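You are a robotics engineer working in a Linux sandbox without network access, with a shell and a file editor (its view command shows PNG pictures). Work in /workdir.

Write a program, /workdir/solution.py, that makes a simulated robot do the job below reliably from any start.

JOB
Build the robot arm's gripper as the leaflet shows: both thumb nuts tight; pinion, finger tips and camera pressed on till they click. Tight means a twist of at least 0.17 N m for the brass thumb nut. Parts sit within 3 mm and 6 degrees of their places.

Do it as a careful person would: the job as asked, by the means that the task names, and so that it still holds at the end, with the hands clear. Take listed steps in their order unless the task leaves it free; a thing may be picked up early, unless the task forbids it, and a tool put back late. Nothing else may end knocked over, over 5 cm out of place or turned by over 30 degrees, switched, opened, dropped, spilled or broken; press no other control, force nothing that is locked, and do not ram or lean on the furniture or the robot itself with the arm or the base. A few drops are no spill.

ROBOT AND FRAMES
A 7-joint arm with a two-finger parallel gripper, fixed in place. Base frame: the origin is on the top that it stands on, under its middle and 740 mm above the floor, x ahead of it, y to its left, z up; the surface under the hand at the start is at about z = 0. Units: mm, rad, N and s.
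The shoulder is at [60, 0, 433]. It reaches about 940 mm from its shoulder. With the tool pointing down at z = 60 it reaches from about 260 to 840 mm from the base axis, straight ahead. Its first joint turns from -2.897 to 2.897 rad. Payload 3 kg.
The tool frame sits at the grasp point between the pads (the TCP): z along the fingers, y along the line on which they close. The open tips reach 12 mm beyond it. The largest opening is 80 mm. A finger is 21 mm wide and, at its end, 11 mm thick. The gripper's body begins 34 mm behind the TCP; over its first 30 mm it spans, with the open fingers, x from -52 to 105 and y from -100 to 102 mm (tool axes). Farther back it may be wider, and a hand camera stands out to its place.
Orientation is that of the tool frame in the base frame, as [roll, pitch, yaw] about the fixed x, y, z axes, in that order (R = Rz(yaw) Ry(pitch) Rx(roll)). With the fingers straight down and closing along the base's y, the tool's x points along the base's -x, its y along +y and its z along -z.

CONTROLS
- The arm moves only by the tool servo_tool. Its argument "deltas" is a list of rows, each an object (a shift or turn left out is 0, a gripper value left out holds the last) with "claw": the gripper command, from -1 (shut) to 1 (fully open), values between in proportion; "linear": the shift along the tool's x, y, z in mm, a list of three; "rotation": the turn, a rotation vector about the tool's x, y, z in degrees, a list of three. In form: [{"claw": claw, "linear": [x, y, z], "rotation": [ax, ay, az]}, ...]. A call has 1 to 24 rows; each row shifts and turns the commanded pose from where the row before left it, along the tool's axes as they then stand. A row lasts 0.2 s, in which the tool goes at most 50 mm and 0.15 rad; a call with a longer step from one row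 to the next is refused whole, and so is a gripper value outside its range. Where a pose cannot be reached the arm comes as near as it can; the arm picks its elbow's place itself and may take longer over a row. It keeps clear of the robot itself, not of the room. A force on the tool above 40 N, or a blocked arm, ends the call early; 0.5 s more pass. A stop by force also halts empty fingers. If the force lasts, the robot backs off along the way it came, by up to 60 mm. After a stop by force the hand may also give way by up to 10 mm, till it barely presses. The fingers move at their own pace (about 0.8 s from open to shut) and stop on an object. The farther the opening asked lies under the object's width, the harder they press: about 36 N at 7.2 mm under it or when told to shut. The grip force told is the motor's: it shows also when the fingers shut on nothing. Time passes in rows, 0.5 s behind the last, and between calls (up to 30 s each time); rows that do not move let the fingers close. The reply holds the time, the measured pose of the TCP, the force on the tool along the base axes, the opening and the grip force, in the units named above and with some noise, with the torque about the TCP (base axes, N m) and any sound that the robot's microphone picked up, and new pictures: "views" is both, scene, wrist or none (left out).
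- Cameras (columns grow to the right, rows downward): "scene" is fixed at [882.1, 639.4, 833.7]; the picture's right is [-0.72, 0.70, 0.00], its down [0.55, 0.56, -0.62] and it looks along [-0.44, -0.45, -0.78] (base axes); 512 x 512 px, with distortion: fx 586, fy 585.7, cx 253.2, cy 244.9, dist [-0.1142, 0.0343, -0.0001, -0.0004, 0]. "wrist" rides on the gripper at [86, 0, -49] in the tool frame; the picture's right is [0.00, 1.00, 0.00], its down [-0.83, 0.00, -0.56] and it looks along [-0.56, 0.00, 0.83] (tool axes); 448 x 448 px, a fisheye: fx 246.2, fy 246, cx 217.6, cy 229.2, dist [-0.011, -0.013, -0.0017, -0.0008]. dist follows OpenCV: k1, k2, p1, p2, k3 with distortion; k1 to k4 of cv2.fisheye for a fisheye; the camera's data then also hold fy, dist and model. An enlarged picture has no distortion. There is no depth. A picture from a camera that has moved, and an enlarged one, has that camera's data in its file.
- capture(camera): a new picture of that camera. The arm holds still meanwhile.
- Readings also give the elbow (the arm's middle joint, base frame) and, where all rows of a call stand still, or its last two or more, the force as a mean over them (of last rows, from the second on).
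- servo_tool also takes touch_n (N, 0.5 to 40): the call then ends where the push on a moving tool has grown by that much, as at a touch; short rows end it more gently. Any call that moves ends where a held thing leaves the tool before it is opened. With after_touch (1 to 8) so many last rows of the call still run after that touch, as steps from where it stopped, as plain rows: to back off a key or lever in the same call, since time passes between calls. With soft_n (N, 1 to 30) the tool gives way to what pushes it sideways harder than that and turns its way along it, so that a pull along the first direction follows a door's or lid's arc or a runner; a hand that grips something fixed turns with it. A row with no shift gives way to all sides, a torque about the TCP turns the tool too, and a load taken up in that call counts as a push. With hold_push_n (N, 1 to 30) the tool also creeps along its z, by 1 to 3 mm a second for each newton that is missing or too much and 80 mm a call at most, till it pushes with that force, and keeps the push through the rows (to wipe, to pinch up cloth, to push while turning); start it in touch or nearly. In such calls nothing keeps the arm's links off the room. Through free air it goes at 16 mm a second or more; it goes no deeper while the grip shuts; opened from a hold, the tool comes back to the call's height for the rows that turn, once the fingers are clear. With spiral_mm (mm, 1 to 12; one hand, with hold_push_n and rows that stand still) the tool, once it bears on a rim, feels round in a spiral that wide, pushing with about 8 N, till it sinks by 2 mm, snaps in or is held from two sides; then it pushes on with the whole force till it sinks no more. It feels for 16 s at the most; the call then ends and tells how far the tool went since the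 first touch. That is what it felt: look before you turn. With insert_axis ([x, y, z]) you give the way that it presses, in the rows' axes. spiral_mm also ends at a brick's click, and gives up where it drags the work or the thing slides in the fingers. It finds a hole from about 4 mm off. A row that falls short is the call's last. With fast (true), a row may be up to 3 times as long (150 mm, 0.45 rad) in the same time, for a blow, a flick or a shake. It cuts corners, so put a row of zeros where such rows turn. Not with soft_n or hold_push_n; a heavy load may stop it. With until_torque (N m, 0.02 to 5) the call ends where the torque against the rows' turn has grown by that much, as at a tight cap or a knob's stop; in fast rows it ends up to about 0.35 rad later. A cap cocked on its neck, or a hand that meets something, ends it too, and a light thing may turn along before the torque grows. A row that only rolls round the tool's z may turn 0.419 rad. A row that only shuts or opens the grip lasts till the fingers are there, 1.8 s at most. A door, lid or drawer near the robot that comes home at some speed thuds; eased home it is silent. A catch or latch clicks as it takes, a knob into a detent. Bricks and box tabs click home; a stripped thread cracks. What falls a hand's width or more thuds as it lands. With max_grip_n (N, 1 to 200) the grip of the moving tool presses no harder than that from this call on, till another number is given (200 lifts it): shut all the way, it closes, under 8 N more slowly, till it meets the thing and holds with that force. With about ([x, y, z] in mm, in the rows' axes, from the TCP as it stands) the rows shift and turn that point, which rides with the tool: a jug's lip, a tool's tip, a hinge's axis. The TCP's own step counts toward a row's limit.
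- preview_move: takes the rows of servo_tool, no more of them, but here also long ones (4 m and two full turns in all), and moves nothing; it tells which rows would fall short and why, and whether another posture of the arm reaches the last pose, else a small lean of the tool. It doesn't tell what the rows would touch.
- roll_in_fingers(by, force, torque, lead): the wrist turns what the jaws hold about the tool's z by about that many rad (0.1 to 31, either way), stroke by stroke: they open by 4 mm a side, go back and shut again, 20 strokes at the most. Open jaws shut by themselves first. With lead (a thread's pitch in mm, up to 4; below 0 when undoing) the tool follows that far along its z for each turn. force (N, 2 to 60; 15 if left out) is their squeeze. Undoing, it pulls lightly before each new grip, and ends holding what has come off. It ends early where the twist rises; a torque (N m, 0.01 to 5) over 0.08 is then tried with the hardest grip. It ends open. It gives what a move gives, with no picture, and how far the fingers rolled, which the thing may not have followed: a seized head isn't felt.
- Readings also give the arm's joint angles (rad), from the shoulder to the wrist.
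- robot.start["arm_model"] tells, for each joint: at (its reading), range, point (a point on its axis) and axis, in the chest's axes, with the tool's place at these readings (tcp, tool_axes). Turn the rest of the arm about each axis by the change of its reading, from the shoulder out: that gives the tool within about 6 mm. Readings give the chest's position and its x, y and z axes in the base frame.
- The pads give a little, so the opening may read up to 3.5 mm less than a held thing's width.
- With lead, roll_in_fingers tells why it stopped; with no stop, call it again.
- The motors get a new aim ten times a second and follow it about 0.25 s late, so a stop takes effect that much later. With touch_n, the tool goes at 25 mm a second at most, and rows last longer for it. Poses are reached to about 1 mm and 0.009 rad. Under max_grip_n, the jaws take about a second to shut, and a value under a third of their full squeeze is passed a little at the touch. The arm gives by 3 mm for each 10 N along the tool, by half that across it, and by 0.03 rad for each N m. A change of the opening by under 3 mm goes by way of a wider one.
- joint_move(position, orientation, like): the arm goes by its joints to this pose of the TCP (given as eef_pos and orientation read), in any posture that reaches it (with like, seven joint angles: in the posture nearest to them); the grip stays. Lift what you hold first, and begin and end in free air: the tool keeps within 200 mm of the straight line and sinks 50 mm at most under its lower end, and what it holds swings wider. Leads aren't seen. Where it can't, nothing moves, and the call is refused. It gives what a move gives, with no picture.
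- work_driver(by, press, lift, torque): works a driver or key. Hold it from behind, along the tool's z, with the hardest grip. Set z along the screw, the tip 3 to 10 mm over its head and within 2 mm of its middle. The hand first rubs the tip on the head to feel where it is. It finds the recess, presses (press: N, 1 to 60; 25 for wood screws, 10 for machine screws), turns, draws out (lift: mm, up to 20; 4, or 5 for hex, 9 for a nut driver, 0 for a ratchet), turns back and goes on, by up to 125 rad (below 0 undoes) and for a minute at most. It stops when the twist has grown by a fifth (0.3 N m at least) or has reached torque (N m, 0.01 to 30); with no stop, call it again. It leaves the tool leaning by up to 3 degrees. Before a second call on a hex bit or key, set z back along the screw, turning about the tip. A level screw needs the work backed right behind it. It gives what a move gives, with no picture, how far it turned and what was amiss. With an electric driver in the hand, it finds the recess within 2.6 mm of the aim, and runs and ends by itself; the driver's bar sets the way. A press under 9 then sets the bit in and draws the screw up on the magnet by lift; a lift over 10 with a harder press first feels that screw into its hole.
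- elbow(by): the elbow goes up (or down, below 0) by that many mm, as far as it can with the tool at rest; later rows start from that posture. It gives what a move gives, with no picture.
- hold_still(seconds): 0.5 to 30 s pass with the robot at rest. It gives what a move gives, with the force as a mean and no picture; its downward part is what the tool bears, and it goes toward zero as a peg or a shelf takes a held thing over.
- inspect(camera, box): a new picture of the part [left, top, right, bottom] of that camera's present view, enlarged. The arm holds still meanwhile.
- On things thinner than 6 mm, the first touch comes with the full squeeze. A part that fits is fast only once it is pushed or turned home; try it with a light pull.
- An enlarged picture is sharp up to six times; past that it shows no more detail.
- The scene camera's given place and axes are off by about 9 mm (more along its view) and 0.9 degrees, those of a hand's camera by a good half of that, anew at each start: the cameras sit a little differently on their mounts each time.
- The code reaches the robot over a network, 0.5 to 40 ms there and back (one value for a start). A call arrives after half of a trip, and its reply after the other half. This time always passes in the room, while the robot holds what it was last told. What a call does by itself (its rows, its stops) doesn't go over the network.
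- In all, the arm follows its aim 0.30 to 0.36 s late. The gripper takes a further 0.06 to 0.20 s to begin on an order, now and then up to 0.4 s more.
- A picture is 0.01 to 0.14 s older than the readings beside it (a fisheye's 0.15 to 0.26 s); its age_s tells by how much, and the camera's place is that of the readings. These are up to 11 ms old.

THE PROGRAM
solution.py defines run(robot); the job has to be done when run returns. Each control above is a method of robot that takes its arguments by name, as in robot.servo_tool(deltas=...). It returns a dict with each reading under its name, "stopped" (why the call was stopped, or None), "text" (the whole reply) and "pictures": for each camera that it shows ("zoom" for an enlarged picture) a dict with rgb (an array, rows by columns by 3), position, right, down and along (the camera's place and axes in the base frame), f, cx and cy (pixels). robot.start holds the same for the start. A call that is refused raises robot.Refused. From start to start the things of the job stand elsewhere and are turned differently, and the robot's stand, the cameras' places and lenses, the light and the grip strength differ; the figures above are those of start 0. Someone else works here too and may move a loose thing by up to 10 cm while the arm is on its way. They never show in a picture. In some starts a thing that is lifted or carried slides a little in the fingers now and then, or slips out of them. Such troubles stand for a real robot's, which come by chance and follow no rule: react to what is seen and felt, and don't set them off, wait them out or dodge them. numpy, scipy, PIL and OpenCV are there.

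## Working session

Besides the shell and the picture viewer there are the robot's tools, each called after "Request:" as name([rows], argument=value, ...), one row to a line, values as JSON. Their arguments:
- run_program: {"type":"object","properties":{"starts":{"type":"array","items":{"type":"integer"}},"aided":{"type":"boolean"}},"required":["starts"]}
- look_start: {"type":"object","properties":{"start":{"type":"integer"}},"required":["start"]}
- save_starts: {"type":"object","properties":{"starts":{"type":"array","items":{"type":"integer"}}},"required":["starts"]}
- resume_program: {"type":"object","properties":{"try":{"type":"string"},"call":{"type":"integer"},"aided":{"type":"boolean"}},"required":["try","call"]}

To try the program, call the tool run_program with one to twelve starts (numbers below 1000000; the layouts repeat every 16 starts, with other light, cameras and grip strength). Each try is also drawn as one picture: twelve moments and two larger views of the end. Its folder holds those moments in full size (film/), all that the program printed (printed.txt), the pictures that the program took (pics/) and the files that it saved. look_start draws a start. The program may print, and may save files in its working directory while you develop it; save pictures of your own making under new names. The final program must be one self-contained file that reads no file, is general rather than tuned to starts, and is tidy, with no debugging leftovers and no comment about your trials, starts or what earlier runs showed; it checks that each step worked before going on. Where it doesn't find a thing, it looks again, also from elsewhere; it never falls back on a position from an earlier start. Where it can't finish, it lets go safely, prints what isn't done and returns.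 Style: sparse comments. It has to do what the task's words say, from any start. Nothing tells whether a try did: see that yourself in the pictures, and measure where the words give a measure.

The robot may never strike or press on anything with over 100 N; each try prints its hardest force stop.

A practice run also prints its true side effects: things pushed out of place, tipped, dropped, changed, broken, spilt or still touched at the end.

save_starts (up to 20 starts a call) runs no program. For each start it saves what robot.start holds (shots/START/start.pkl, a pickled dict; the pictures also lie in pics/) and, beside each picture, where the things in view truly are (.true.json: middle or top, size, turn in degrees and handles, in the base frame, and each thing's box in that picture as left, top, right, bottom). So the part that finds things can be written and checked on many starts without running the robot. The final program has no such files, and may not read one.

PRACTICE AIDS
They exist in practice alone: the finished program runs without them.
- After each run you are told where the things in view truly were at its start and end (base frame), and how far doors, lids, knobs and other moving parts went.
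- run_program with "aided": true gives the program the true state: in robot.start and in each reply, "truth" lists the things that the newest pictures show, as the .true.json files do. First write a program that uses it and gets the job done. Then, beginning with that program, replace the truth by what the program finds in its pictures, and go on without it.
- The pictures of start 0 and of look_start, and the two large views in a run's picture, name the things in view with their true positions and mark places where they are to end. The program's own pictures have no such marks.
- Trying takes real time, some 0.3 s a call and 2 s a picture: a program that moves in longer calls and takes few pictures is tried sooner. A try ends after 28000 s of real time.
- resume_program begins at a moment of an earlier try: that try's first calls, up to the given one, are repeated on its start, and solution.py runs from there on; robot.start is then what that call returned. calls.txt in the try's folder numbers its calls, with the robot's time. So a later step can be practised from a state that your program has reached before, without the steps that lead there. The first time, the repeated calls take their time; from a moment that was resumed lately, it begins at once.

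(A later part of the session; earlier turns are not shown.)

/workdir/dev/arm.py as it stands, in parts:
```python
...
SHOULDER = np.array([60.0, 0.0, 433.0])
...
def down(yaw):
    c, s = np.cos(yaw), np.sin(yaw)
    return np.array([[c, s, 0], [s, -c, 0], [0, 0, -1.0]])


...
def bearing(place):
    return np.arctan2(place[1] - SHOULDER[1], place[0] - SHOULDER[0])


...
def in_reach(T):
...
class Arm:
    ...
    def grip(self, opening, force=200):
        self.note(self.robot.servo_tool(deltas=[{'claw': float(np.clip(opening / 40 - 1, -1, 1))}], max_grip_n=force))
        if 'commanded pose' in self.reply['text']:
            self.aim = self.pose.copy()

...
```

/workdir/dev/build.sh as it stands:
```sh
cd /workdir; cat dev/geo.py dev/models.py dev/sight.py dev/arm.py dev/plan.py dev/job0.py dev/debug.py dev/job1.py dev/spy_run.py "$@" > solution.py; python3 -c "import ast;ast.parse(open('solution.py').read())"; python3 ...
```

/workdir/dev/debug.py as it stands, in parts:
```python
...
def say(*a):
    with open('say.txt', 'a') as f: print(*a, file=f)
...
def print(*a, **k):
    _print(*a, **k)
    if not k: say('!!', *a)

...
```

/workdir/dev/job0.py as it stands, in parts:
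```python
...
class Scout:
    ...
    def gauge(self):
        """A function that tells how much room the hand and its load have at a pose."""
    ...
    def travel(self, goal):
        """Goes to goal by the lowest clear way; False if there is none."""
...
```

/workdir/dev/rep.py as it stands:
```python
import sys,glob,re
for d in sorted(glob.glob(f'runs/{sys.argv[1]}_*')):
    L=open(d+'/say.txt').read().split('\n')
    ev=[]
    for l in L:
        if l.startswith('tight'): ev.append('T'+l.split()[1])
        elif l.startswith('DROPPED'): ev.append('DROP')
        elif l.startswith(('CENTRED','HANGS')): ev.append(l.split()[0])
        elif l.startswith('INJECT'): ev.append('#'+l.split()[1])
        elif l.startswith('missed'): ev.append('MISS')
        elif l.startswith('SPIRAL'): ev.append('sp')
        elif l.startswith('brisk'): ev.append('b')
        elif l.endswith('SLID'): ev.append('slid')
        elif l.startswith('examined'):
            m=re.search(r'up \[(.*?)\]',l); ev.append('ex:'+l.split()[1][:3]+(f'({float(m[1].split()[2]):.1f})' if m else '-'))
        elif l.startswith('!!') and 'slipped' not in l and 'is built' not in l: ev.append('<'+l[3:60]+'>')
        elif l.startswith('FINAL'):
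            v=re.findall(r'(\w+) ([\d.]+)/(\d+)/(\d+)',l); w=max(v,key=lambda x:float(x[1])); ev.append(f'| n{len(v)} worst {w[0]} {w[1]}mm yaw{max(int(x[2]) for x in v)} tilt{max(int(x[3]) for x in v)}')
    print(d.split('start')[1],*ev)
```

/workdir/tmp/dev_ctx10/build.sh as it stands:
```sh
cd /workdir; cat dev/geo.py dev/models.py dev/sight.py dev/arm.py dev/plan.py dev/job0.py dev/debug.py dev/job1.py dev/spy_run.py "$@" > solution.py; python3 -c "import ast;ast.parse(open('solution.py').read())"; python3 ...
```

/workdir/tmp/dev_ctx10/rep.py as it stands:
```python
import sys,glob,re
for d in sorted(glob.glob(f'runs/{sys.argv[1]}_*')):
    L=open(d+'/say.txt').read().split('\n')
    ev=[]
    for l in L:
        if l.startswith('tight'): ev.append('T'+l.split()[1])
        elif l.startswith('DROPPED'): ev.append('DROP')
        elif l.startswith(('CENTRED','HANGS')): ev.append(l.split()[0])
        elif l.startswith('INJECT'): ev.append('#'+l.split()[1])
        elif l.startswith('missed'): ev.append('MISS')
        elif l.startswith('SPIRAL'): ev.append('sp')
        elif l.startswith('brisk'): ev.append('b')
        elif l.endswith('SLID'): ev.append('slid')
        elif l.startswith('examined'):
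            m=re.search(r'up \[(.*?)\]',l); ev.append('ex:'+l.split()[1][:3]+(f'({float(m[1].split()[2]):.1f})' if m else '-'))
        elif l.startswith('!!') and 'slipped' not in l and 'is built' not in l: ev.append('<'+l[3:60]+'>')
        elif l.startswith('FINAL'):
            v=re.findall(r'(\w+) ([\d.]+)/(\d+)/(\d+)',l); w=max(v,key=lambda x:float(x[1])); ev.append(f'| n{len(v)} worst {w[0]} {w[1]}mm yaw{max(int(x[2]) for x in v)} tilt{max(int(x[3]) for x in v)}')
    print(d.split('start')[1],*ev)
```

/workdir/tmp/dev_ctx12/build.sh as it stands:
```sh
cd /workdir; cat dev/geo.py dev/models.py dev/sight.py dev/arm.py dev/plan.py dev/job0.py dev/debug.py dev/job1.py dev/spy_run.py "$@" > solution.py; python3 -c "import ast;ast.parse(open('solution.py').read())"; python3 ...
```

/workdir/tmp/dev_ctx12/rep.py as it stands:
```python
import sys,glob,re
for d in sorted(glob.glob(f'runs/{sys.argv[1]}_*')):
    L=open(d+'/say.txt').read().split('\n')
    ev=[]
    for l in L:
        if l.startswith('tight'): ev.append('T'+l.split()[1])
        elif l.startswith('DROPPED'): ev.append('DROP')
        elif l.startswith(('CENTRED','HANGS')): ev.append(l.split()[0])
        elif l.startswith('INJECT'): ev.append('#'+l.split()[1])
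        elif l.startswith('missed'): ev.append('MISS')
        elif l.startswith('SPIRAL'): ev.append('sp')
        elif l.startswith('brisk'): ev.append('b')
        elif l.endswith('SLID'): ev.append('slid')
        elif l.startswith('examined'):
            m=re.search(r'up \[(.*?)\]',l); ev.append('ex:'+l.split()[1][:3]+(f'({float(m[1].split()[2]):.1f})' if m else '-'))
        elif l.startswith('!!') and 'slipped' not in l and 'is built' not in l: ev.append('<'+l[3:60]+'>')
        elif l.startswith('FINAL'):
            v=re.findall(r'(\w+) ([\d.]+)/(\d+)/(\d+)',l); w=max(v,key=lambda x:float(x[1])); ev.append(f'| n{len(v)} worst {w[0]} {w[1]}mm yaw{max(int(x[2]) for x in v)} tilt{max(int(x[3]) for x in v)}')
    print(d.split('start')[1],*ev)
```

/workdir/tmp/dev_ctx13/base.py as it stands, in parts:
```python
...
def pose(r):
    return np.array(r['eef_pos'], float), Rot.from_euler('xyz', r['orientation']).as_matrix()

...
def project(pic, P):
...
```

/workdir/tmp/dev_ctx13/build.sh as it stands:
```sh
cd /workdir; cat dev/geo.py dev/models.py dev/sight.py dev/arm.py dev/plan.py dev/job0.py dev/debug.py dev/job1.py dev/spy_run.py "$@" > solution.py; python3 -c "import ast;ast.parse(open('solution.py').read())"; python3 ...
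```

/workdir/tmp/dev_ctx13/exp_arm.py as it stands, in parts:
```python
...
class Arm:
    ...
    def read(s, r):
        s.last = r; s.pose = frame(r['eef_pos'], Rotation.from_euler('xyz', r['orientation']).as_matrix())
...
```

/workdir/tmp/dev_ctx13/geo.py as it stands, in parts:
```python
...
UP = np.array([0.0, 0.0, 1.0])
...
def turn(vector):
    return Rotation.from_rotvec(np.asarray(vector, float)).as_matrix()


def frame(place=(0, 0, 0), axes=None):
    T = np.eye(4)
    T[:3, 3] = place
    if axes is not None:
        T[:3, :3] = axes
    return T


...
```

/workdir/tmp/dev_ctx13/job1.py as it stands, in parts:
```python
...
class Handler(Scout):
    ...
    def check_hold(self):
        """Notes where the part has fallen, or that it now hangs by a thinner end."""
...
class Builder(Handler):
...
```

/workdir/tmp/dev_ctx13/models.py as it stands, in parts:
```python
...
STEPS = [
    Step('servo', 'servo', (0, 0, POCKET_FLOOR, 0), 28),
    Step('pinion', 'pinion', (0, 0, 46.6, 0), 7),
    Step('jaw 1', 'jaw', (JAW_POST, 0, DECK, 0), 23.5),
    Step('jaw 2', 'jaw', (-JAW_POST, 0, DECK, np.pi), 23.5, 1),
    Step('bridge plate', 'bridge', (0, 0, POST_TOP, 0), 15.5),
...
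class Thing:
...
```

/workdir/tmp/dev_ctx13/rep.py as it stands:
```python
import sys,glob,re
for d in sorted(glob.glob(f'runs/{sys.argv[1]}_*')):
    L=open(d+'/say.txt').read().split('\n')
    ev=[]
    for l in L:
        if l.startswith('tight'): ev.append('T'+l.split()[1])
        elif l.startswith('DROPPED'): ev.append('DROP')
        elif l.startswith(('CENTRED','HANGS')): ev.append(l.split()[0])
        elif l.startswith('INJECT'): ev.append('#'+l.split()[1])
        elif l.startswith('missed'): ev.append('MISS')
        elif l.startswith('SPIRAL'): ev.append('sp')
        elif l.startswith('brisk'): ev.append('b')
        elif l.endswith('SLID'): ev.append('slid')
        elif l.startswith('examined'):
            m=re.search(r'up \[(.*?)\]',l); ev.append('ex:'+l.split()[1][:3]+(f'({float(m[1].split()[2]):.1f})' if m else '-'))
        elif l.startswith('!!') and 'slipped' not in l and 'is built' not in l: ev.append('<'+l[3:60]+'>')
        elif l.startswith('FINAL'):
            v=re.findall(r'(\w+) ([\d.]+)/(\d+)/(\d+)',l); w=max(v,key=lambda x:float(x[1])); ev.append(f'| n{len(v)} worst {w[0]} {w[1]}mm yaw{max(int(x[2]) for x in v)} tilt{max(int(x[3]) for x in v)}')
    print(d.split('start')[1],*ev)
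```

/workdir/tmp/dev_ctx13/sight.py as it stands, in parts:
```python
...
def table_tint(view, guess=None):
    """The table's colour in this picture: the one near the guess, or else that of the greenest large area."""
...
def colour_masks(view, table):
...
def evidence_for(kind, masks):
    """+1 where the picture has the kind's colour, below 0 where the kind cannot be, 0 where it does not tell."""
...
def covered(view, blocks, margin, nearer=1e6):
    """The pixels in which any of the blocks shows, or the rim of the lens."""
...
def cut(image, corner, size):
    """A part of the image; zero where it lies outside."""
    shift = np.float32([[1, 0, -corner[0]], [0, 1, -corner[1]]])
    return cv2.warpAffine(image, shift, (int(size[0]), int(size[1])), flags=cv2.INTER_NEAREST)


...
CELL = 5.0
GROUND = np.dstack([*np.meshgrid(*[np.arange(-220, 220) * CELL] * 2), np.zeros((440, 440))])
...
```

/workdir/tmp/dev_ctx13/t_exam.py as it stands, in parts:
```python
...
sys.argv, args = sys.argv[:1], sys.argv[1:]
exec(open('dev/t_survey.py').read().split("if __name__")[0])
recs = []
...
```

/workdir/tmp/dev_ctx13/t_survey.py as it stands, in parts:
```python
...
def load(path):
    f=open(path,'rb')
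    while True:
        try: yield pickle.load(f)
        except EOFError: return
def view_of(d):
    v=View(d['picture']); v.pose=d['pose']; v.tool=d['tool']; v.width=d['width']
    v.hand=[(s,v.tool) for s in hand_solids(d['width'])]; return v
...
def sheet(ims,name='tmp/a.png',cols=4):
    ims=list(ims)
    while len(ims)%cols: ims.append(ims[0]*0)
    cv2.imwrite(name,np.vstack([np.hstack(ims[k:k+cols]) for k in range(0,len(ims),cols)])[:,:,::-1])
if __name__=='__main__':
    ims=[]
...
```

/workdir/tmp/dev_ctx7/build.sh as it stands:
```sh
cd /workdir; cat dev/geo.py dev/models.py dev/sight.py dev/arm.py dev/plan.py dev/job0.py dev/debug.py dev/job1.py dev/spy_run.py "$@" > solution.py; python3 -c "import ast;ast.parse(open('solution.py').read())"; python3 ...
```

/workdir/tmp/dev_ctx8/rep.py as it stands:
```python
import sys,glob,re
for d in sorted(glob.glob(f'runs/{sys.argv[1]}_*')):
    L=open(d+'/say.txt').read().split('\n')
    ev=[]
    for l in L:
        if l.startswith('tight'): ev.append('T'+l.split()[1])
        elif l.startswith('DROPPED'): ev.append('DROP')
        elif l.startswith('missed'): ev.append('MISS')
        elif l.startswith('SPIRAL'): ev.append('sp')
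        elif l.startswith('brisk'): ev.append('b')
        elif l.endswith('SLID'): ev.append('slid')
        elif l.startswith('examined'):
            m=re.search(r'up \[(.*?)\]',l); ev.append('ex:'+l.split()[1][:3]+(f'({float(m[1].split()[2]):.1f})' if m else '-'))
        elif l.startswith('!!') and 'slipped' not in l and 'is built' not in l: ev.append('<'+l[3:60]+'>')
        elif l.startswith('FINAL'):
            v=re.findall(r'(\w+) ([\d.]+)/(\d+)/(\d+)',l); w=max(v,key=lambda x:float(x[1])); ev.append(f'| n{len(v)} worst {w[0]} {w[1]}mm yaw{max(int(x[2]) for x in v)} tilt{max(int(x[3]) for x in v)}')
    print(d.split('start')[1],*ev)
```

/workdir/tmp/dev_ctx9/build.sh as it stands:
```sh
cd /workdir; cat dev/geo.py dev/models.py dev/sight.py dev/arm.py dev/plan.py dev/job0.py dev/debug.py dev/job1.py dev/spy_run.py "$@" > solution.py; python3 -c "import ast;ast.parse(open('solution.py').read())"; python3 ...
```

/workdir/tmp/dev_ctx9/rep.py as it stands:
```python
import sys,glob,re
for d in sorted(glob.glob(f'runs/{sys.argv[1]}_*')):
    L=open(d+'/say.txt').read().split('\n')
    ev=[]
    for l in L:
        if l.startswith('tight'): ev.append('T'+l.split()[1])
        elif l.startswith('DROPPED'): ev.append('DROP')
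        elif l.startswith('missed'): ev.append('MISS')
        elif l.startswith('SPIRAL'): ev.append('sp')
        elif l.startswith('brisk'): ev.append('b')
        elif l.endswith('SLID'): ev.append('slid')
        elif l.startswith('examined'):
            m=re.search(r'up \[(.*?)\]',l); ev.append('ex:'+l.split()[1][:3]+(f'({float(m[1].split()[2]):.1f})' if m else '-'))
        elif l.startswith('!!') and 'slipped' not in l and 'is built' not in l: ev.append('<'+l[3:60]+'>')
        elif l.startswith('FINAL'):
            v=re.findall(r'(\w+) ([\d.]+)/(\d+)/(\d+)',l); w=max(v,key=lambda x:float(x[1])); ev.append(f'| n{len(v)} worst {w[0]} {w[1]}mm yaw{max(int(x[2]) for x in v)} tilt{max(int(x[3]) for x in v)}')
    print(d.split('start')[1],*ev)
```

```bash
cd /workdir && cat > dev/exp_near.py <<'EOF'

# fixture: parts are let fall, tilted, in the strip next to the stand or far out; only the first steps are built
_install = Builder.install
DONE = set()
def install(self, step, seat):
    rng = np.random.default_rng(int(abs(self.arm.force[0]) * 1000 + self.arm.reply['time'] * 10))
    if step.name in ('servo', 'pinion', 'jaw 1') and step.name not in DONE:
        DONE.add(step.name)
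        bare = cv2.distanceTransform(self.room.bare.astype(np.uint8), cv2.DIST_L2, 5) * CELL
        places = GROUND[bare > 45]
        out = np.linalg.norm(places[:, :2] - SHOULDER[:2], axis=1)
        places = places[(out > 190) & (out < 260) & (np.linalg.norm(places - self.room.housing.middle, axis=1) < 380)]
        for _ in range(200 if len(places) else 0):
            p = places[rng.integers(len(places))]
            T = frame(p + 75 * UP, down(bearing(p) + rng.choice([0, np.pi / 2, np.pi, -np.pi / 2])) @ turn((0, 0.8, 0)) @ turn((0, 0, rng.choice([0, np.pi / 2]))))
            if in_reach(T) and self.gauge()(T) > 8 and self.travel(T):
                self.arm.grip(60); self.arm.grip(0)
                say('INJECT drop', p.round())
                self.check_hold()
    return _install(self, step, seat)
Builder.install = install
del STEPS[3:]
EOF
sh dev/build.sh dev/exp_near.py
```

```text
(no output)
```

Request:
run_program(starts=[502,518,519,520,521,522,525,527], aided=true)

```text
start 502: the program ran to its end; ended at 596 s after 380 calls; force stops 0; side effects: none; picture: runs/073_start502/film.png
truly, at the start (base frame, mm): black gripper servo middle [253.0, -130.0, 23.0], turned -5.0 degrees; blue toothed jaw middle [442.0, -215.0, 29.0], turned 173.0 degrees; blue toothed jaw middle [548.0, -218.0, 29.0], turned 0.0 degrees; grey bridge plate middle [618.0, -75.0, 8.0], turned 34.0 degrees; orange pinion middle [312.0, -194.0, 6.0], turned -170.0 degrees; red finger tip middle [599.0, -165.0, 12.0], turned 135.0 degrees; red finger tip middle [811.0, -153.0, 12.0], turned -56.0 degrees; brass thumb nut middle [682.0, -185.0, 7.0], turned -40.0 degrees; brass thumb nut middle [494.0, -271.0, 7.0], turned -92.0 degrees; green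 camera middle [648.0, -277.0, 14.0], turned -105.0 degrees; leaflet middle [476.0, 128.0, 133.0], turned -1.0 degrees
truly, at the end (base frame, mm): black gripper servo middle [510.0, -140.0, 30.0], turned 0.0 degrees; blue toothed jaw middle [498.0, -152.0, 63.0], turned 180.0 degrees; blue toothed jaw middle [548.0, -218.0, 29.0], turned 0.0 degrees; grey bridge plate middle [618.0, -75.0, 8.0], turned 34.0 degrees; orange pinion middle [500.0, -140.0, 52.0], turned -68.0 degrees; red finger tip middle [599.0, -165.0, 12.0], turned 135.0 degrees; red finger tip middle [811.0, -153.0, 12.0], turned -56.0 degrees; brass thumb nut middle [682.0, -185.0, 7.0], turned -40.0 degrees; brass thumb nut middle [494.0, -271.0, 7.0], turned -92.0 degrees; green camera middle [648.0, -277.0, 14.0], turned -105.0 degrees; leaflet middle [476.0, 130.0, 133.0], turned -2.0 degrees
Servo: the servo slipped out of the fingers.
Pinion: the pinion is not where it was seen.
Pinion: the pinion slipped out of the fingers.
Pinion: the hand cannot get at the pinion.
Pinion: the hand cannot get at the pinion.
Pinion: the pinion slipped out of the fingers.
Jaw 1: the jaw slipped out of the fingers.
The gripper is built.

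start 518: the program ran to its end; ended at 414 s after 290 calls; force stops 0; side effects: none; picture: runs/073_start518/film.png
truly, at the start (base frame, mm): black gripper servo middle [253.0, -130.0, 23.0], turned -5.0 degrees; blue toothed jaw middle [442.0, -215.0, 29.0], turned 173.0 degrees; blue toothed jaw middle [548.0, -218.0, 29.0], turned 0.0 degrees; grey bridge plate middle [618.0, -75.0, 8.0], turned 34.0 degrees; orange pinion middle [312.0, -194.0, 6.0], turned -170.0 degrees; red finger tip middle [599.0, -165.0, 12.0], turned 135.0 degrees; red finger tip middle [811.0, -153.0, 12.0], turned -56.0 degrees; brass thumb nut middle [682.0, -185.0, 7.0], turned -40.0 degrees; brass thumb nut middle [494.0, -271.0, 7.0], turned -92.0 degrees; green camera middle [648.0, -277.0, 14.0], turned -105.0 degrees; leaflet middle [476.0, 128.0, 133.0], turned -1.0 degrees
truly, at the end (base frame, mm): black gripper servo middle [510.0, -140.0, 30.0], turned 0.0 degrees; blue toothed jaw middle [498.0, -152.0, 63.0], turned -180.0 degrees; blue toothed jaw middle [548.0, -218.0, 29.0], turned 0.0 degrees; grey bridge plate middle [618.0, -75.0, 8.0], turned 34.0 degrees; orange pinion middle [500.0, -140.0, 52.0], turned 112.0 degrees; red finger tip middle [599.0, -165.0, 12.0], turned 135.0 degrees; red finger tip middle [811.0, -153.0, 12.0], turned -56.0 degrees; brass thumb nut middle [682.0, -185.0, 7.0], turned -40.0 degrees; brass thumb nut middle [494.0, -271.0, 7.0], turned -92.0 degrees; green camera middle [648.0, -277.0, 14.0], turned -105.0 degrees; leaflet middle [476.0, 128.0, 133.0], turned -1.0 degrees
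Servo: the servo slipped out of the fingers.
Pinion: the pinion slipped out of the fingers.
Jaw 1: the jaw slipped out of the fingers.
The gripper is built.

start 519: the program ran to its end; ended at 710 s after 423 calls; force stops 0; side effects: none; picture: runs/073_start519/film.png
truly, at the start (base frame, mm): black gripper servo middle [422.0, 164.0, 23.0], turned 65.0 degrees; blue toothed jaw middle [470.0, 246.0, 29.0], turned -49.0 degrees; blue toothed jaw middle [658.0, 449.0, 29.0], turned 25.0 degrees; grey bridge plate middle [108.0, 169.0, 8.0], turned -6.0 degrees; orange pinion middle [505.0, 504.0, 6.0], turned 14.0 degrees; red finger tip middle [225.0, 111.0, 12.0], turned -78.0 degrees; red finger tip middle [343.0, 32.0, 12.0], turned -142.0 degrees; brass thumb nut middle [227.0, 270.0, 7.0], turned -46.0 degrees; brass thumb nut middle [310.0, 397.0, 7.0], turned -27.0 degrees; green camera middle [240.0, 223.0, 14.0], turned 87.0 degrees
truly, at the end (base frame, mm): black gripper servo middle [389.0, 304.0, 30.0], turned -135.0 degrees; blue toothed jaw middle [389.0, 321.0, 63.0], turned 45.0 degrees; blue toothed jaw middle [658.0, 449.0, 29.0], turned 25.0 degrees; grey bridge plate middle [108.0, 169.0, 8.0], turned -6.0 degrees; orange pinion middle [396.0, 311.0, 52.0], turned -158.0 degrees; red finger tip middle [225.0, 111.0, 12.0], turned -78.0 degrees; red finger tip middle [343.0, 33.0, 12.0], turned -142.0 degrees; brass thumb nut middle [227.0, 270.0, 7.0], turned -46.0 degrees; brass thumb nut middle [310.0, 397.0, 7.0], turned -27.0 degrees; green camera middle [240.0, 223.0, 14.0], turned 87.0 degrees; leaflet middle [594.0, 69.0, 133.0], turned -135.0 degrees
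Servo: the servo slipped out of the fingers.
Pinion: the pinion slipped out of the fingers.
Jaw 1: the jaw slipped out of the fingers.
The gripper is built.

start 520: the program ran to its end; ended at 671 s after 417 calls; force stops 0; side effects: none; picture: runs/073_start520/film.png
truly, at the start (base frame, mm): black gripper servo middle [553.0, 80.0, 23.0], turned -129.0 degrees; blue toothed jaw middle [339.0, 249.0, 29.0], turned 72.0 degrees; blue toothed jaw middle [860.0, 235.0, 29.0], turned 104.0 degrees; grey bridge plate middle [275.0, 79.0, 8.0], turned 118.0 degrees; orange pinion middle [700.0, 240.0, 6.0], turned -180.0 degrees; red finger tip middle [375.0, 159.0, 12.0], turned 48.0 degrees; red finger tip middle [243.0, 324.0, 12.0], turned 162.0 degrees; brass thumb nut middle [465.0, 313.0, 7.0], turned 29.0 degrees; brass thumb nut middle [401.0, 216.0, 7.0], turned 6.0 degrees; green camera middle [455.0, 79.0, 14.0], turned -21.0 degrees; leaflet middle [542.0, -124.0, 133.0], turned -171.0 degrees
truly, at the end (base frame, mm): black gripper servo middle [490.0, 190.0, 30.0], turned 180.0 degrees; blue toothed jaw middle [502.0, 202.0, 63.0], turned 0.0 degrees; blue toothed jaw middle [860.0, 235.0, 29.0], turned 104.0 degrees; grey bridge plate middle [275.0, 79.0, 8.0], turned 118.0 degrees; orange pinion middle [500.0, 190.0, 52.0], turned -158.0 degrees; red finger tip middle [375.0, 159.0, 12.0], turned 48.0 degrees; red finger tip middle [243.0, 324.0, 12.0], turned 162.0 degrees; brass thumb nut middle [465.0, 313.0, 7.0], turned 29.0 degrees; brass thumb nut middle [401.0, 216.0, 7.0], turned 6.0 degrees; green camera middle [455.0, 79.0, 14.0], turned -21.0 degrees; leaflet middle [542.0, -124.0, 133.0], turned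 -171.0 degrees
Servo: the servo slipped out of the fingers.
Pinion: the pinion slipped out of the fingers.
Jaw 1: the jaw slipped out of the fingers.
Jaw 1: the hand cannot get at the jaw.
Jaw 1: the fingers did not close on the jaw.
Jaw 1: the fingers did not close on the jaw.
The gripper is built.

start 521: the program ran to its end; ended at 154 s after 121 calls; force stops 0; side effects: none; picture: runs/073_start521/film.png
truly, at the start (base frame, mm): black gripper servo middle [728.0, 74.0, 23.0], turned 68.0 degrees; blue toothed jaw middle [534.0, 269.0, 29.0], turned -67.0 degrees; blue toothed jaw middle [830.0, 207.0, 29.0], turned -86.0 degrees; grey bridge plate middle [375.0, 219.0, 8.0], turned -73.0 degrees; orange pinion middle [606.0, 79.0, 6.0], turned 164.0 degrees; red finger tip middle [597.0, 252.0, 12.0], turned 180.0 degrees; red finger tip middle [645.0, 143.0, 12.0], turned -64.0 degrees; brass thumb nut middle [417.0, 26.0, 7.0], turned 20.0 degrees; brass thumb nut middle [287.0, 310.0, 7.0], turned 165.0 degrees; green camera middle [440.0, 287.0, 14.0], turned -112.0 degrees
truly, at the end (base frame, mm): black gripper servo middle [235.0, -123.0, 25.0], turned 55.0 degrees; blue toothed jaw middle [534.0, 269.0, 29.0], turned -67.0 degrees; blue toothed jaw middle [830.0, 207.0, 29.0], turned -86.0 degrees; grey bridge plate middle [375.0, 219.0, 8.0], turned -73.0 degrees; orange pinion middle [606.0, 79.0, 6.0], turned 164.0 degrees; red finger tip middle [597.0, 252.0, 12.0], turned 180.0 degrees; red finger tip middle [645.0, 143.0, 12.0], turned -64.0 degrees; brass thumb nut middle [417.0, 26.0, 7.0], turned 20.0 degrees; brass thumb nut middle [287.0, 310.0, 7.0], turned 165.0 degrees; green camera middle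 [440.0, 287.0, 14.0], turned -112.0 degrees; leaflet middle [543.0, -173.0, 133.0], turned -167.0 degrees
Servo: the servo slipped out of the fingers.
Stopped: no loose servo was found.
Not fitted: servo, pinion, jaw 1.

start 522: the program crashed; ended at 304 s after 192 calls; force stops 0; side effects: none; picture: runs/073_start522/film.png
truly, at the start (base frame, mm): black gripper servo middle [656.0, 285.0, 23.0], turned -122.0 degrees; blue toothed jaw middle [405.0, 114.0, 29.0], turned 103.0 degrees; blue toothed jaw middle [733.0, 24.0, 29.0], turned -4.0 degrees; grey bridge plate middle [183.0, 137.0, 8.0], turned -37.0 degrees; orange pinion middle [679.0, 143.0, 6.0], turned 177.0 degrees; red finger tip middle [176.0, 234.0, 12.0], turned 119.0 degrees; red finger tip middle [441.0, 226.0, 12.0], turned -59.0 degrees; brass thumb nut middle [381.0, 284.0, 7.0], turned 41.0 degrees; brass thumb nut middle [352.0, 226.0, 7.0], turned -136.0 degrees; green camera middle [447.0, -17.0, 14.0], turned -62.0 degrees
truly, at the end (base frame, mm): black gripper servo middle [491.0, 140.0, 30.0], turned -180.0 degrees; blue toothed jaw middle [405.0, 114.0, 29.0], turned 103.0 degrees; blue toothed jaw middle [733.0, 24.0, 29.0], turned -4.0 degrees; grey bridge plate middle [183.0, 137.0, 8.0], turned -37.0 degrees; orange pinion middle [109.0, 56.0, 6.0], turned 29.0 degrees; red finger tip middle [176.0, 234.0, 12.0], turned 119.0 degrees; red finger tip middle [441.0, 226.0, 12.0], turned -59.0 degrees; brass thumb nut middle [381.0, 284.0, 7.0], turned 41.0 degrees; brass thumb nut middle [352.0, 226.0, 7.0], turned -136.0 degrees; green camera middle [447.0, -17.0, 14.0], turned -62.0 degrees; leaflet middle [424.0, -156.0, 133.0], turned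 177.0 degrees
Servo: the servo slipped out of the fingers.
Pinion: the pinion slipped out of the fingers.
Pinion: the pinion is not where it was seen.
Traceback (most recent call last):
  File "solution.py", line 2123, in run
    _run(Spy(robot))
    ~~~~^^^^^^^^^^^^
  File "solution.py", line 2111, in run
    builder.build()
    ~~~~~~~~~~~~~^^
  File "solution.py", line 1900, in build
    self.fit(step)
    ~~~~~~~~^^^^^^
  File "solution.py", line 1931, in fit
    if not self.shift(part) and not self.make_room(part):
                                    ~~~~~~~~~~~~~~^^^^^^
  File "solution.py", line 1878, in make_room
    if neighbour and self.shift(neighbour):
                     ~~~~~~~~~~^^^^^^^^^^^
  File "solution.py", line 1861, in shift
    points, seat = self.room.points(without=part), self.seat_for(part.kind)
                                                   ~~~~~~~~~~~~~^^^^^^^^^^^
  File "solution.py", line 1725, in seat_for
    step = next(step for step in STEPS[len(self.room.fitted):] + STEPS if step.kind == kind)
StopIteration

start 525: the program ran to its end; ended at 930 s after 558 calls; force stops 0; side effects: none; picture: runs/073_start525/film.png
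truly, at the start (base frame, mm): black gripper servo middle [477.0, -414.0, 23.0], turned 38.0 degrees; blue toothed jaw middle [220.0, -247.0, 29.0], turned -174.0 degrees; blue toothed jaw middle [252.0, -40.0, 29.0], turned 70.0 degrees; grey bridge plate middle [668.0, -409.0, 8.0], turned 19.0 degrees; orange pinion middle [286.0, -112.0, 6.0], turned -63.0 degrees; red finger tip middle [352.0, -377.0, 12.0], turned -16.0 degrees; red finger tip middle [477.0, -485.0, 12.0], turned -82.0 degrees; brass thumb nut middle [416.0, -161.0, 7.0], turned 143.0 degrees; brass thumb nut middle [666.0, -516.0, 7.0], turned 144.0 degrees; green camera middle [530.0, -281.0, 14.0], turned -156.0 degrees; leaflet middle [558.0, -65.0, 133.0], turned -50.0 degrees
truly, at the end (base frame, mm): black gripper servo middle [403.0, -318.0, 30.0], turned -46.0 degrees; blue toothed jaw middle [220.0, -247.0, 29.0], turned -174.0 degrees; blue toothed jaw middle [386.0, -318.0, 63.0], turned 135.0 degrees; grey bridge plate middle [668.0, -409.0, 8.0], turned 19.0 degrees; orange pinion middle [396.0, -311.0, 52.0], turned 0.0 degrees; red finger tip middle [352.0, -377.0, 12.0], turned -16.0 degrees; red finger tip middle [477.0, -485.0, 12.0], turned -82.0 degrees; brass thumb nut middle [416.0, -161.0, 7.0], turned 143.0 degrees; brass thumb nut middle [666.0, -516.0, 7.0], turned 144.0 degrees; green camera middle [530.0, -281.0, 14.0], turned -156.0 degrees; leaflet middle [558.0, -65.0, 133.0], turned -50.0 degrees
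Servo: the servo slipped out of the fingers.
Servo: the servo slipped out of the fingers.
Servo: the servo slipped out of the fingers.
Pinion: the pinion slipped out of the fingers.
Pinion: the jaw slipped out of the fingers.
Jaw 1: the jaw slipped out of the fingers.
The gripper is built.

start 527: the program ran to its end; ended at 165 s after 118 calls; force stops 0; side effects: none; picture: runs/073_start527/film.png
truly, at the start (base frame, mm): black gripper servo middle [100.0, 371.0, 23.0], turned 63.0 degrees; blue toothed jaw middle [402.0, 749.0, 29.0], turned 179.0 degrees; blue toothed jaw middle [536.0, 660.0, 29.0], turned -165.0 degrees; grey bridge plate middle [221.0, 303.0, 8.0], turned -83.0 degrees; orange pinion middle [307.0, 581.0, 6.0], turned 71.0 degrees; red finger tip middle [337.0, 399.0, 12.0], turned 131.0 degrees; red finger tip middle [261.0, 131.0, 12.0], turned -31.0 degrees; brass thumb nut middle [-48.0, 295.0, 7.0], turned 63.0 degrees; brass thumb nut middle [29.0, 337.0, 7.0], turned -124.0 degrees; green camera middle [123.0, 267.0, 14.0], turned -8.0 degrees
truly, at the end (base frame, mm): black gripper servo middle [181.0, 93.0, 10.0], turned 63.0 degrees; blue toothed jaw middle [402.0, 749.0, 29.0], turned 179.0 degrees; blue toothed jaw middle [536.0, 660.0, 29.0], turned -165.0 degrees; grey bridge plate middle [221.0, 303.0, 8.0], turned -83.0 degrees; orange pinion middle [307.0, 581.0, 6.0], turned 71.0 degrees; red finger tip middle [337.0, 399.0, 12.0], turned 131.0 degrees; red finger tip middle [261.0, 131.0, 12.0], turned -31.0 degrees; brass thumb nut middle [-48.0, 295.0, 7.0], turned 63.0 degrees; brass thumb nut middle [29.0, 337.0, 7.0], turned -124.0 degrees; green camera middle [123.0, 267.0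, 14.0], turned -8.0 degrees; leaflet middle [529.0, 298.0, 133.0], turned -144.0 degrees
Servo: the servo slipped out of the fingers.
Stopped: no loose servo was found.
Not fitted: servo, pinion, jaw 1.
```

```bash
cd /workdir && python3 dev/rep.py 073; for s in 521 527; do echo; sed -n '/INJECT/,$p' runs/073_start$s/say.txt | cut -c1-200; done; grep -c REFUSED runs/073_*/say.txt
```

```text
502 #drop DROP ex:ser(0.3) ex:ser(1.0) <Pinion: the pinion is not where it was seen.> #drop DROP ex:pin(-1.0) <Pinion: the hand cannot get at the pinion.> ex:pin(-1.0) <Pinion: the hand cannot get at the pinion.> ex:pin(-1.0) DROP ex:pin(1.0) ex:pin(1.0) slid #drop DROP ex:jaw(1.0) ex:jaw(1.0)
518 #drop DROP ex:ser(-0.0) ex:ser(1.0) #drop DROP ex:pin(1.0) #drop DROP ex:jaw(1.0) ex:jaw(1.0)
519 #drop DROP ex:ser(0.3) ex:ser(1.0) #drop DROP ex:pin- ex:pin(-1.0) ex:pin(0.0) ex:pin(1.0) #drop DROP ex:jaw(-0.6) ex:jaw(0.0) ex:jaw(0.0) ex:jaw(1.0)
520 #drop DROP ex:ser(0.2) ex:ser(1.0) #drop DROP ex:pin(1.0) ex:pin(1.0) slid #drop DROP ex:jaw(0.8) <Jaw 1: the hand cannot get at the jaw.> ex:jaw(0.9) MISS <Jaw 1: the fingers did not close on the jaw.> ex:jaw(0.9) ex:jaw(0.8) MISS <Jaw 1: the fingers did not close on the jaw.> ex:jaw(0.8) ex:jaw(1.0)
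521 #drop DROP ex:ser- ex:ser- ex:ser- <Stopped: no loose servo was found.> <Not fitted: servo, pinion, jaw 1.>
522 #drop DROP ex:ser(0.2) ex:ser(1.0) ex:ser(1.0) #drop DROP ex:pin(-1.0) <Pinion: the pinion is not where it was seen.> ex:pin(-1.0)
525 #drop DROP ex:ser(0.2) DROP ex:ser(0.2) ex:ser(1.0) DROP ex:ser(-0.0) ex:ser(-0.0) ex:ser(1.0) #drop DROP ex:pin(-1.0) DROP ex:pin(-1.0) ex:jaw(1.0) ex:pin(-1.0) ex:pin(-1.0) ex:pin(0.0) ex:pin(1.0) ex:jaw(1.0) #drop DROP ex:jaw(1.0) ex:jaw(1.0)
527 #drop DROP ex:ser- ex:ser- <Stopped: no loose servo was found.> <Not fitted: servo, pinion, jaw 1.>

INJECT drop [ 235. -120.    0.]
DROPPED 73.4 [-263.  -260.3   75.1] F [-0.  -0.   0.1] w 0.1
!! Servo: the servo slipped out of the fingers.
examined servo nothing 1
located servo [ 230.9 -127.7] 46 0.53 0.33
located servo [ 231.8 -128.6] 40 0.53 0.33
examined servo nothing 1
located servo [ 230.7 -127.4] 46 0.54 0.32
located servo [ 230.9 -127.9] 46 0.54 0.36
examined servo nothing 3
!! Stopped: no loose servo was found.
!! Not fitted: servo, pinion, jaw 1.

INJECT drop [190. 190.   0.]
DROPPED 71.8 [-232.3 -141.6   76.3] F [0.1 0.1 0.2] w 0.0
!! Servo: the servo slipped out of the fingers.
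examined servo nothing 2
examined servo nothing 3
!! Stopped: no loose servo was found.
!! Not fitted: servo, pinion, jaw 1.
runs/073_start502/say.txt:2
runs/073_start518/say.txt:1
runs/073_start519/say.txt:4
runs/073_start520/say.txt:1
runs/073_start521/say.txt:0
runs/073_start522/say.txt:1
runs/073_start525/say.txt:0
runs/073_start527/say.txt:1
```

View /workdir/runs/073_start521/film.png

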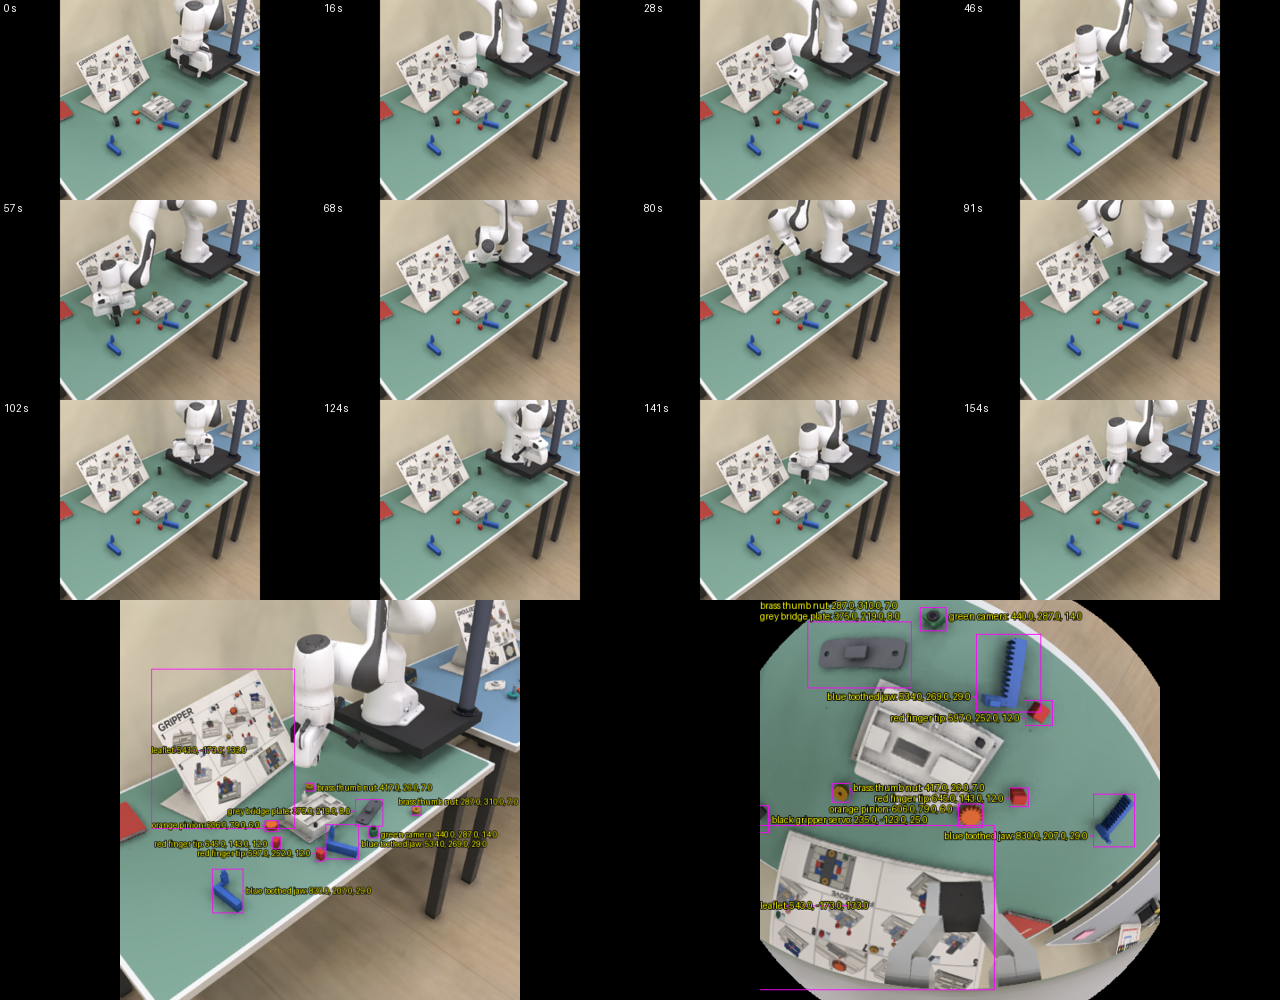

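View /workdir/runs/073_start527/film.png

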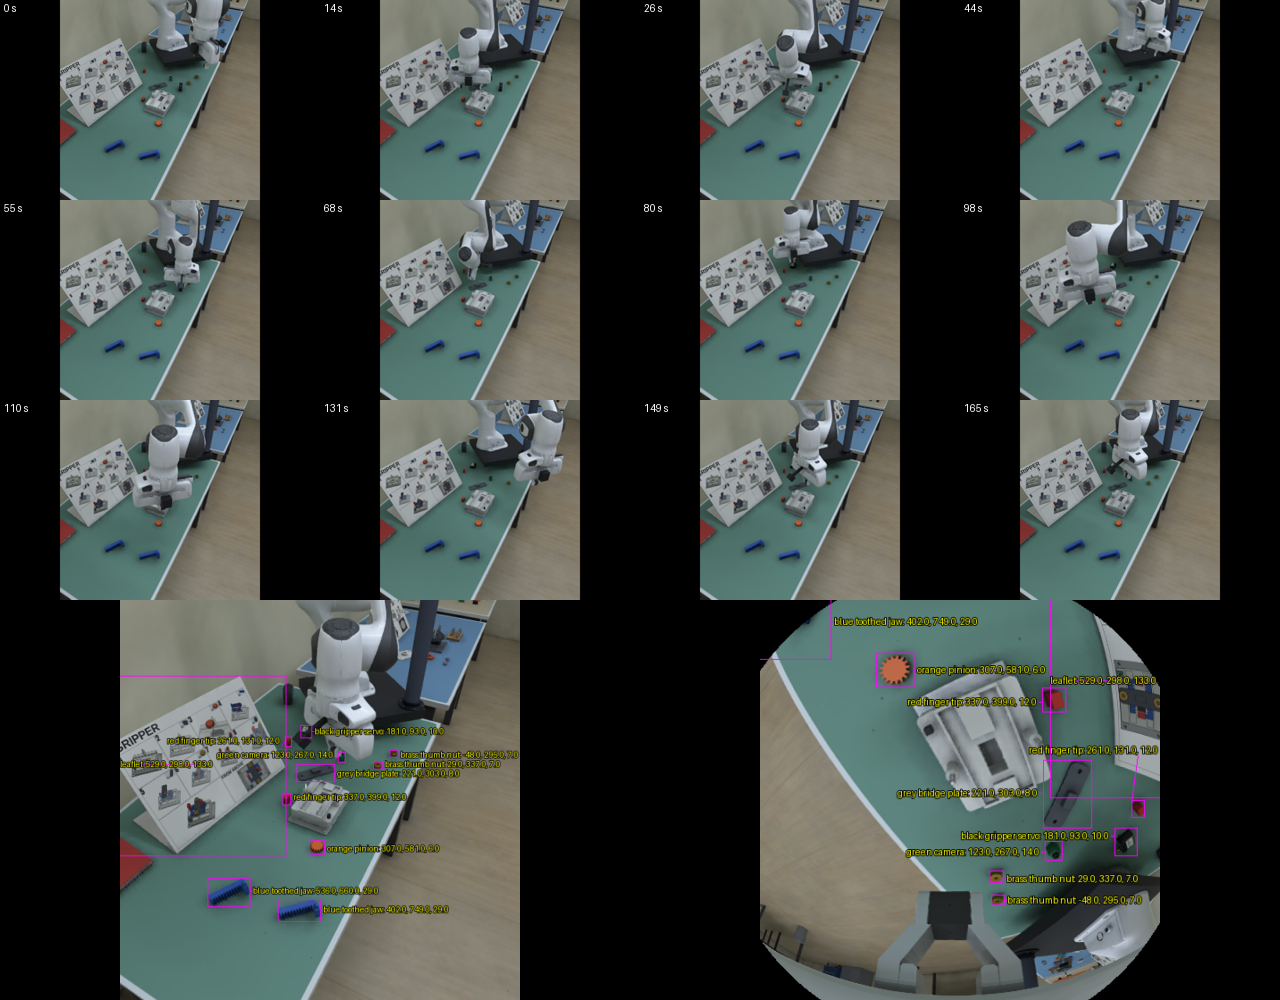

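```bash
cd /workdir && cat dev/t_survey.py; cat > tmp/t527.py <<'EOF'
import sys
sys.argv, args = sys.argv[:1], sys.argv[1:]
exec(open('dev/t_survey.py').read().split("if __name__")[0])
ims=[]
P=np.array(list(map(float,args[1].split(','))))
for d in list(load(f'runs/{args[0]}/log.pkl')):
    if 'survey' in d:
        v=view_of(d['survey']); px=v.project(P)[0]
        print(v.pose[:3,3].round(),px.round(),[(k,np.round(T[:2,3]).tolist(),round(s,2)) for k,T,s in d['parts'] if k in('servo','bridge') or np.linalg.norm(T[:2,3]-P[:2])<40])
        if (px>0).all() and (px<448).all():
            c=px.astype(int); tb=table_tint(v); m=colour_masks(v,tb)
            ims.append(cv2.resize(cut(v.rgb,c-50,(100,100)),(200,200)))
            ev=evidence_for('servo',m)*~covered(v,[b for t in d['fixed'] if t[0]!='wall' for b in Thing(*t).blocks]+v.hand,3)
            ims.append(cv2.resize(cut(np.dstack([(ev*120+128).astype(np.uint8)]*3),c-50,(100,100)),(200,200)))
sheet(ims[-24:],cols=6)
EOF
python3 tmp/t527.py 073_start527 181,93,10
```

```text
import sys,json,pickle,time
exec(''.join(open(f'dev/{n}.py').read() for n in ('geo','models','sight','arm')))
np.set_printoptions(precision=1,suppress=True,linewidth=200)
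def load(path):
    f=open(path,'rb')
    while True:
        try: yield pickle.load(f)
        except EOFError: return
def view_of(d):
    v=View(d['picture']); v.pose=d['pose']; v.tool=d['tool']; v.width=d['width']
    v.hand=[(s,v.tool) for s in hand_solids(d['width'])]; return v
def draw(v,things,im=None):
    im=v.rgb.copy() if im is None else im
    for p in things:
        patch,c=silhouette(v,SOLIDS[p.kind],p.pose); cs,_=cv2.findContours(patch,0,1); cv2.drawContours(im,cs,-1,(255,0,255),1,offset=tuple(map(int,c)))
        cv2.putText(im,f'{p.kind[:3]} {p.score:.2f}',tuple(map(int,c)),0,.4,(255,255,0))
    return im
def sheet(ims,name='tmp/a.png',cols=4):
    ims=list(ims)
    while len(ims)%cols: ims.append(ims[0]*0)
    cv2.imwrite(name,np.vstack([np.hstack(ims[k:k+cols]) for k in range(0,len(ims),cols)])[:,:,::-1])
if __name__=='__main__':
    ims=[]
    for d in load(sys.argv[1]):
        if 'survey' in d:
            v=view_of(d['survey']); fixed=[Thing(*t) for t in d['fixed']]; tb=table_tint(v)
            hid=[b for t in fixed for b in t.blocks]+v.hand
            parts=spot(v,tb,hid); ims.append(draw(v,parts))
            m=colour_masks(v,tb); im=np.zeros_like(v.rgb)
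            for k,c in dict(table=(0,70,50),white=(255,255,255),bridge=(150,150,150),servo=(90,60,90),jaw=(0,0,255),tip=(255,0,0),pinion=(255,128,0),nut=(255,255,0),camera=(0,255,0)).items(): im[m[k]]=c
            im[covered(v,hid,3)]//=2; ims.append(im)
    sheet(ims[:12],cols=4)
[438. 547. 289.] [401. 285.] [('servo', [96.0, 365.0], 0.69), ('bridge', [221.0, 303.0], 0.69)]
[254. 453. 289.] [395. 236.] [('bridge', [221.0, 302.0], 0.73), ('servo', [95.0, 364.0], 0.63), ('bridge', [188.0, -183.0], 0.59)]
[196. 395. 289.] [388. 207.] [('bridge', [221.0, 303.0], 0.77), ('servo', [96.0, 362.0], 0.73), ('bridge', [193.0, -182.0], 0.69)]
[102. 370. 253.] [530. 433.] [('servo', [96.0, 363.0], 0.86), ('servo', [196.0, 307.0], 0.61), ('bridge', [222.0, 302.0], 0.41)]
[260. 173. 253.] [118. 159.] [('bridge', [220.0, 302.0], 0.81)]
[260. 173. 253.] [118. 159.] [('bridge', [220.0, 302.0], 0.81)]
[438. 547. 289.] [372. -91.] []
[254. 453. 289.] [304. -87.] []
[161. 269. 290.] [216. -42.] [('bridge', [222.0, 302.0], 0.78)]
[326. 613. 289.] [ 291. -133.] []
[254. 452. 289.] [ 249. -103.] []
[271. 203. 289.] [297.   5.] [('bridge', [221.0, 301.0], 0.77)]
[503. 437. 289.] [411. -40.] []
[254. 453. 289.] [162. -98.] []
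[ 95. 379. 290.] [132. -67.] [('bridge', [221.0, 300.0], 0.77)]
[ 70. 547. 289.] [ 142. -118.] []
[254. 453. 289.] [166. -99.] []
[375. 332. 289.] [201. -85.] []
```

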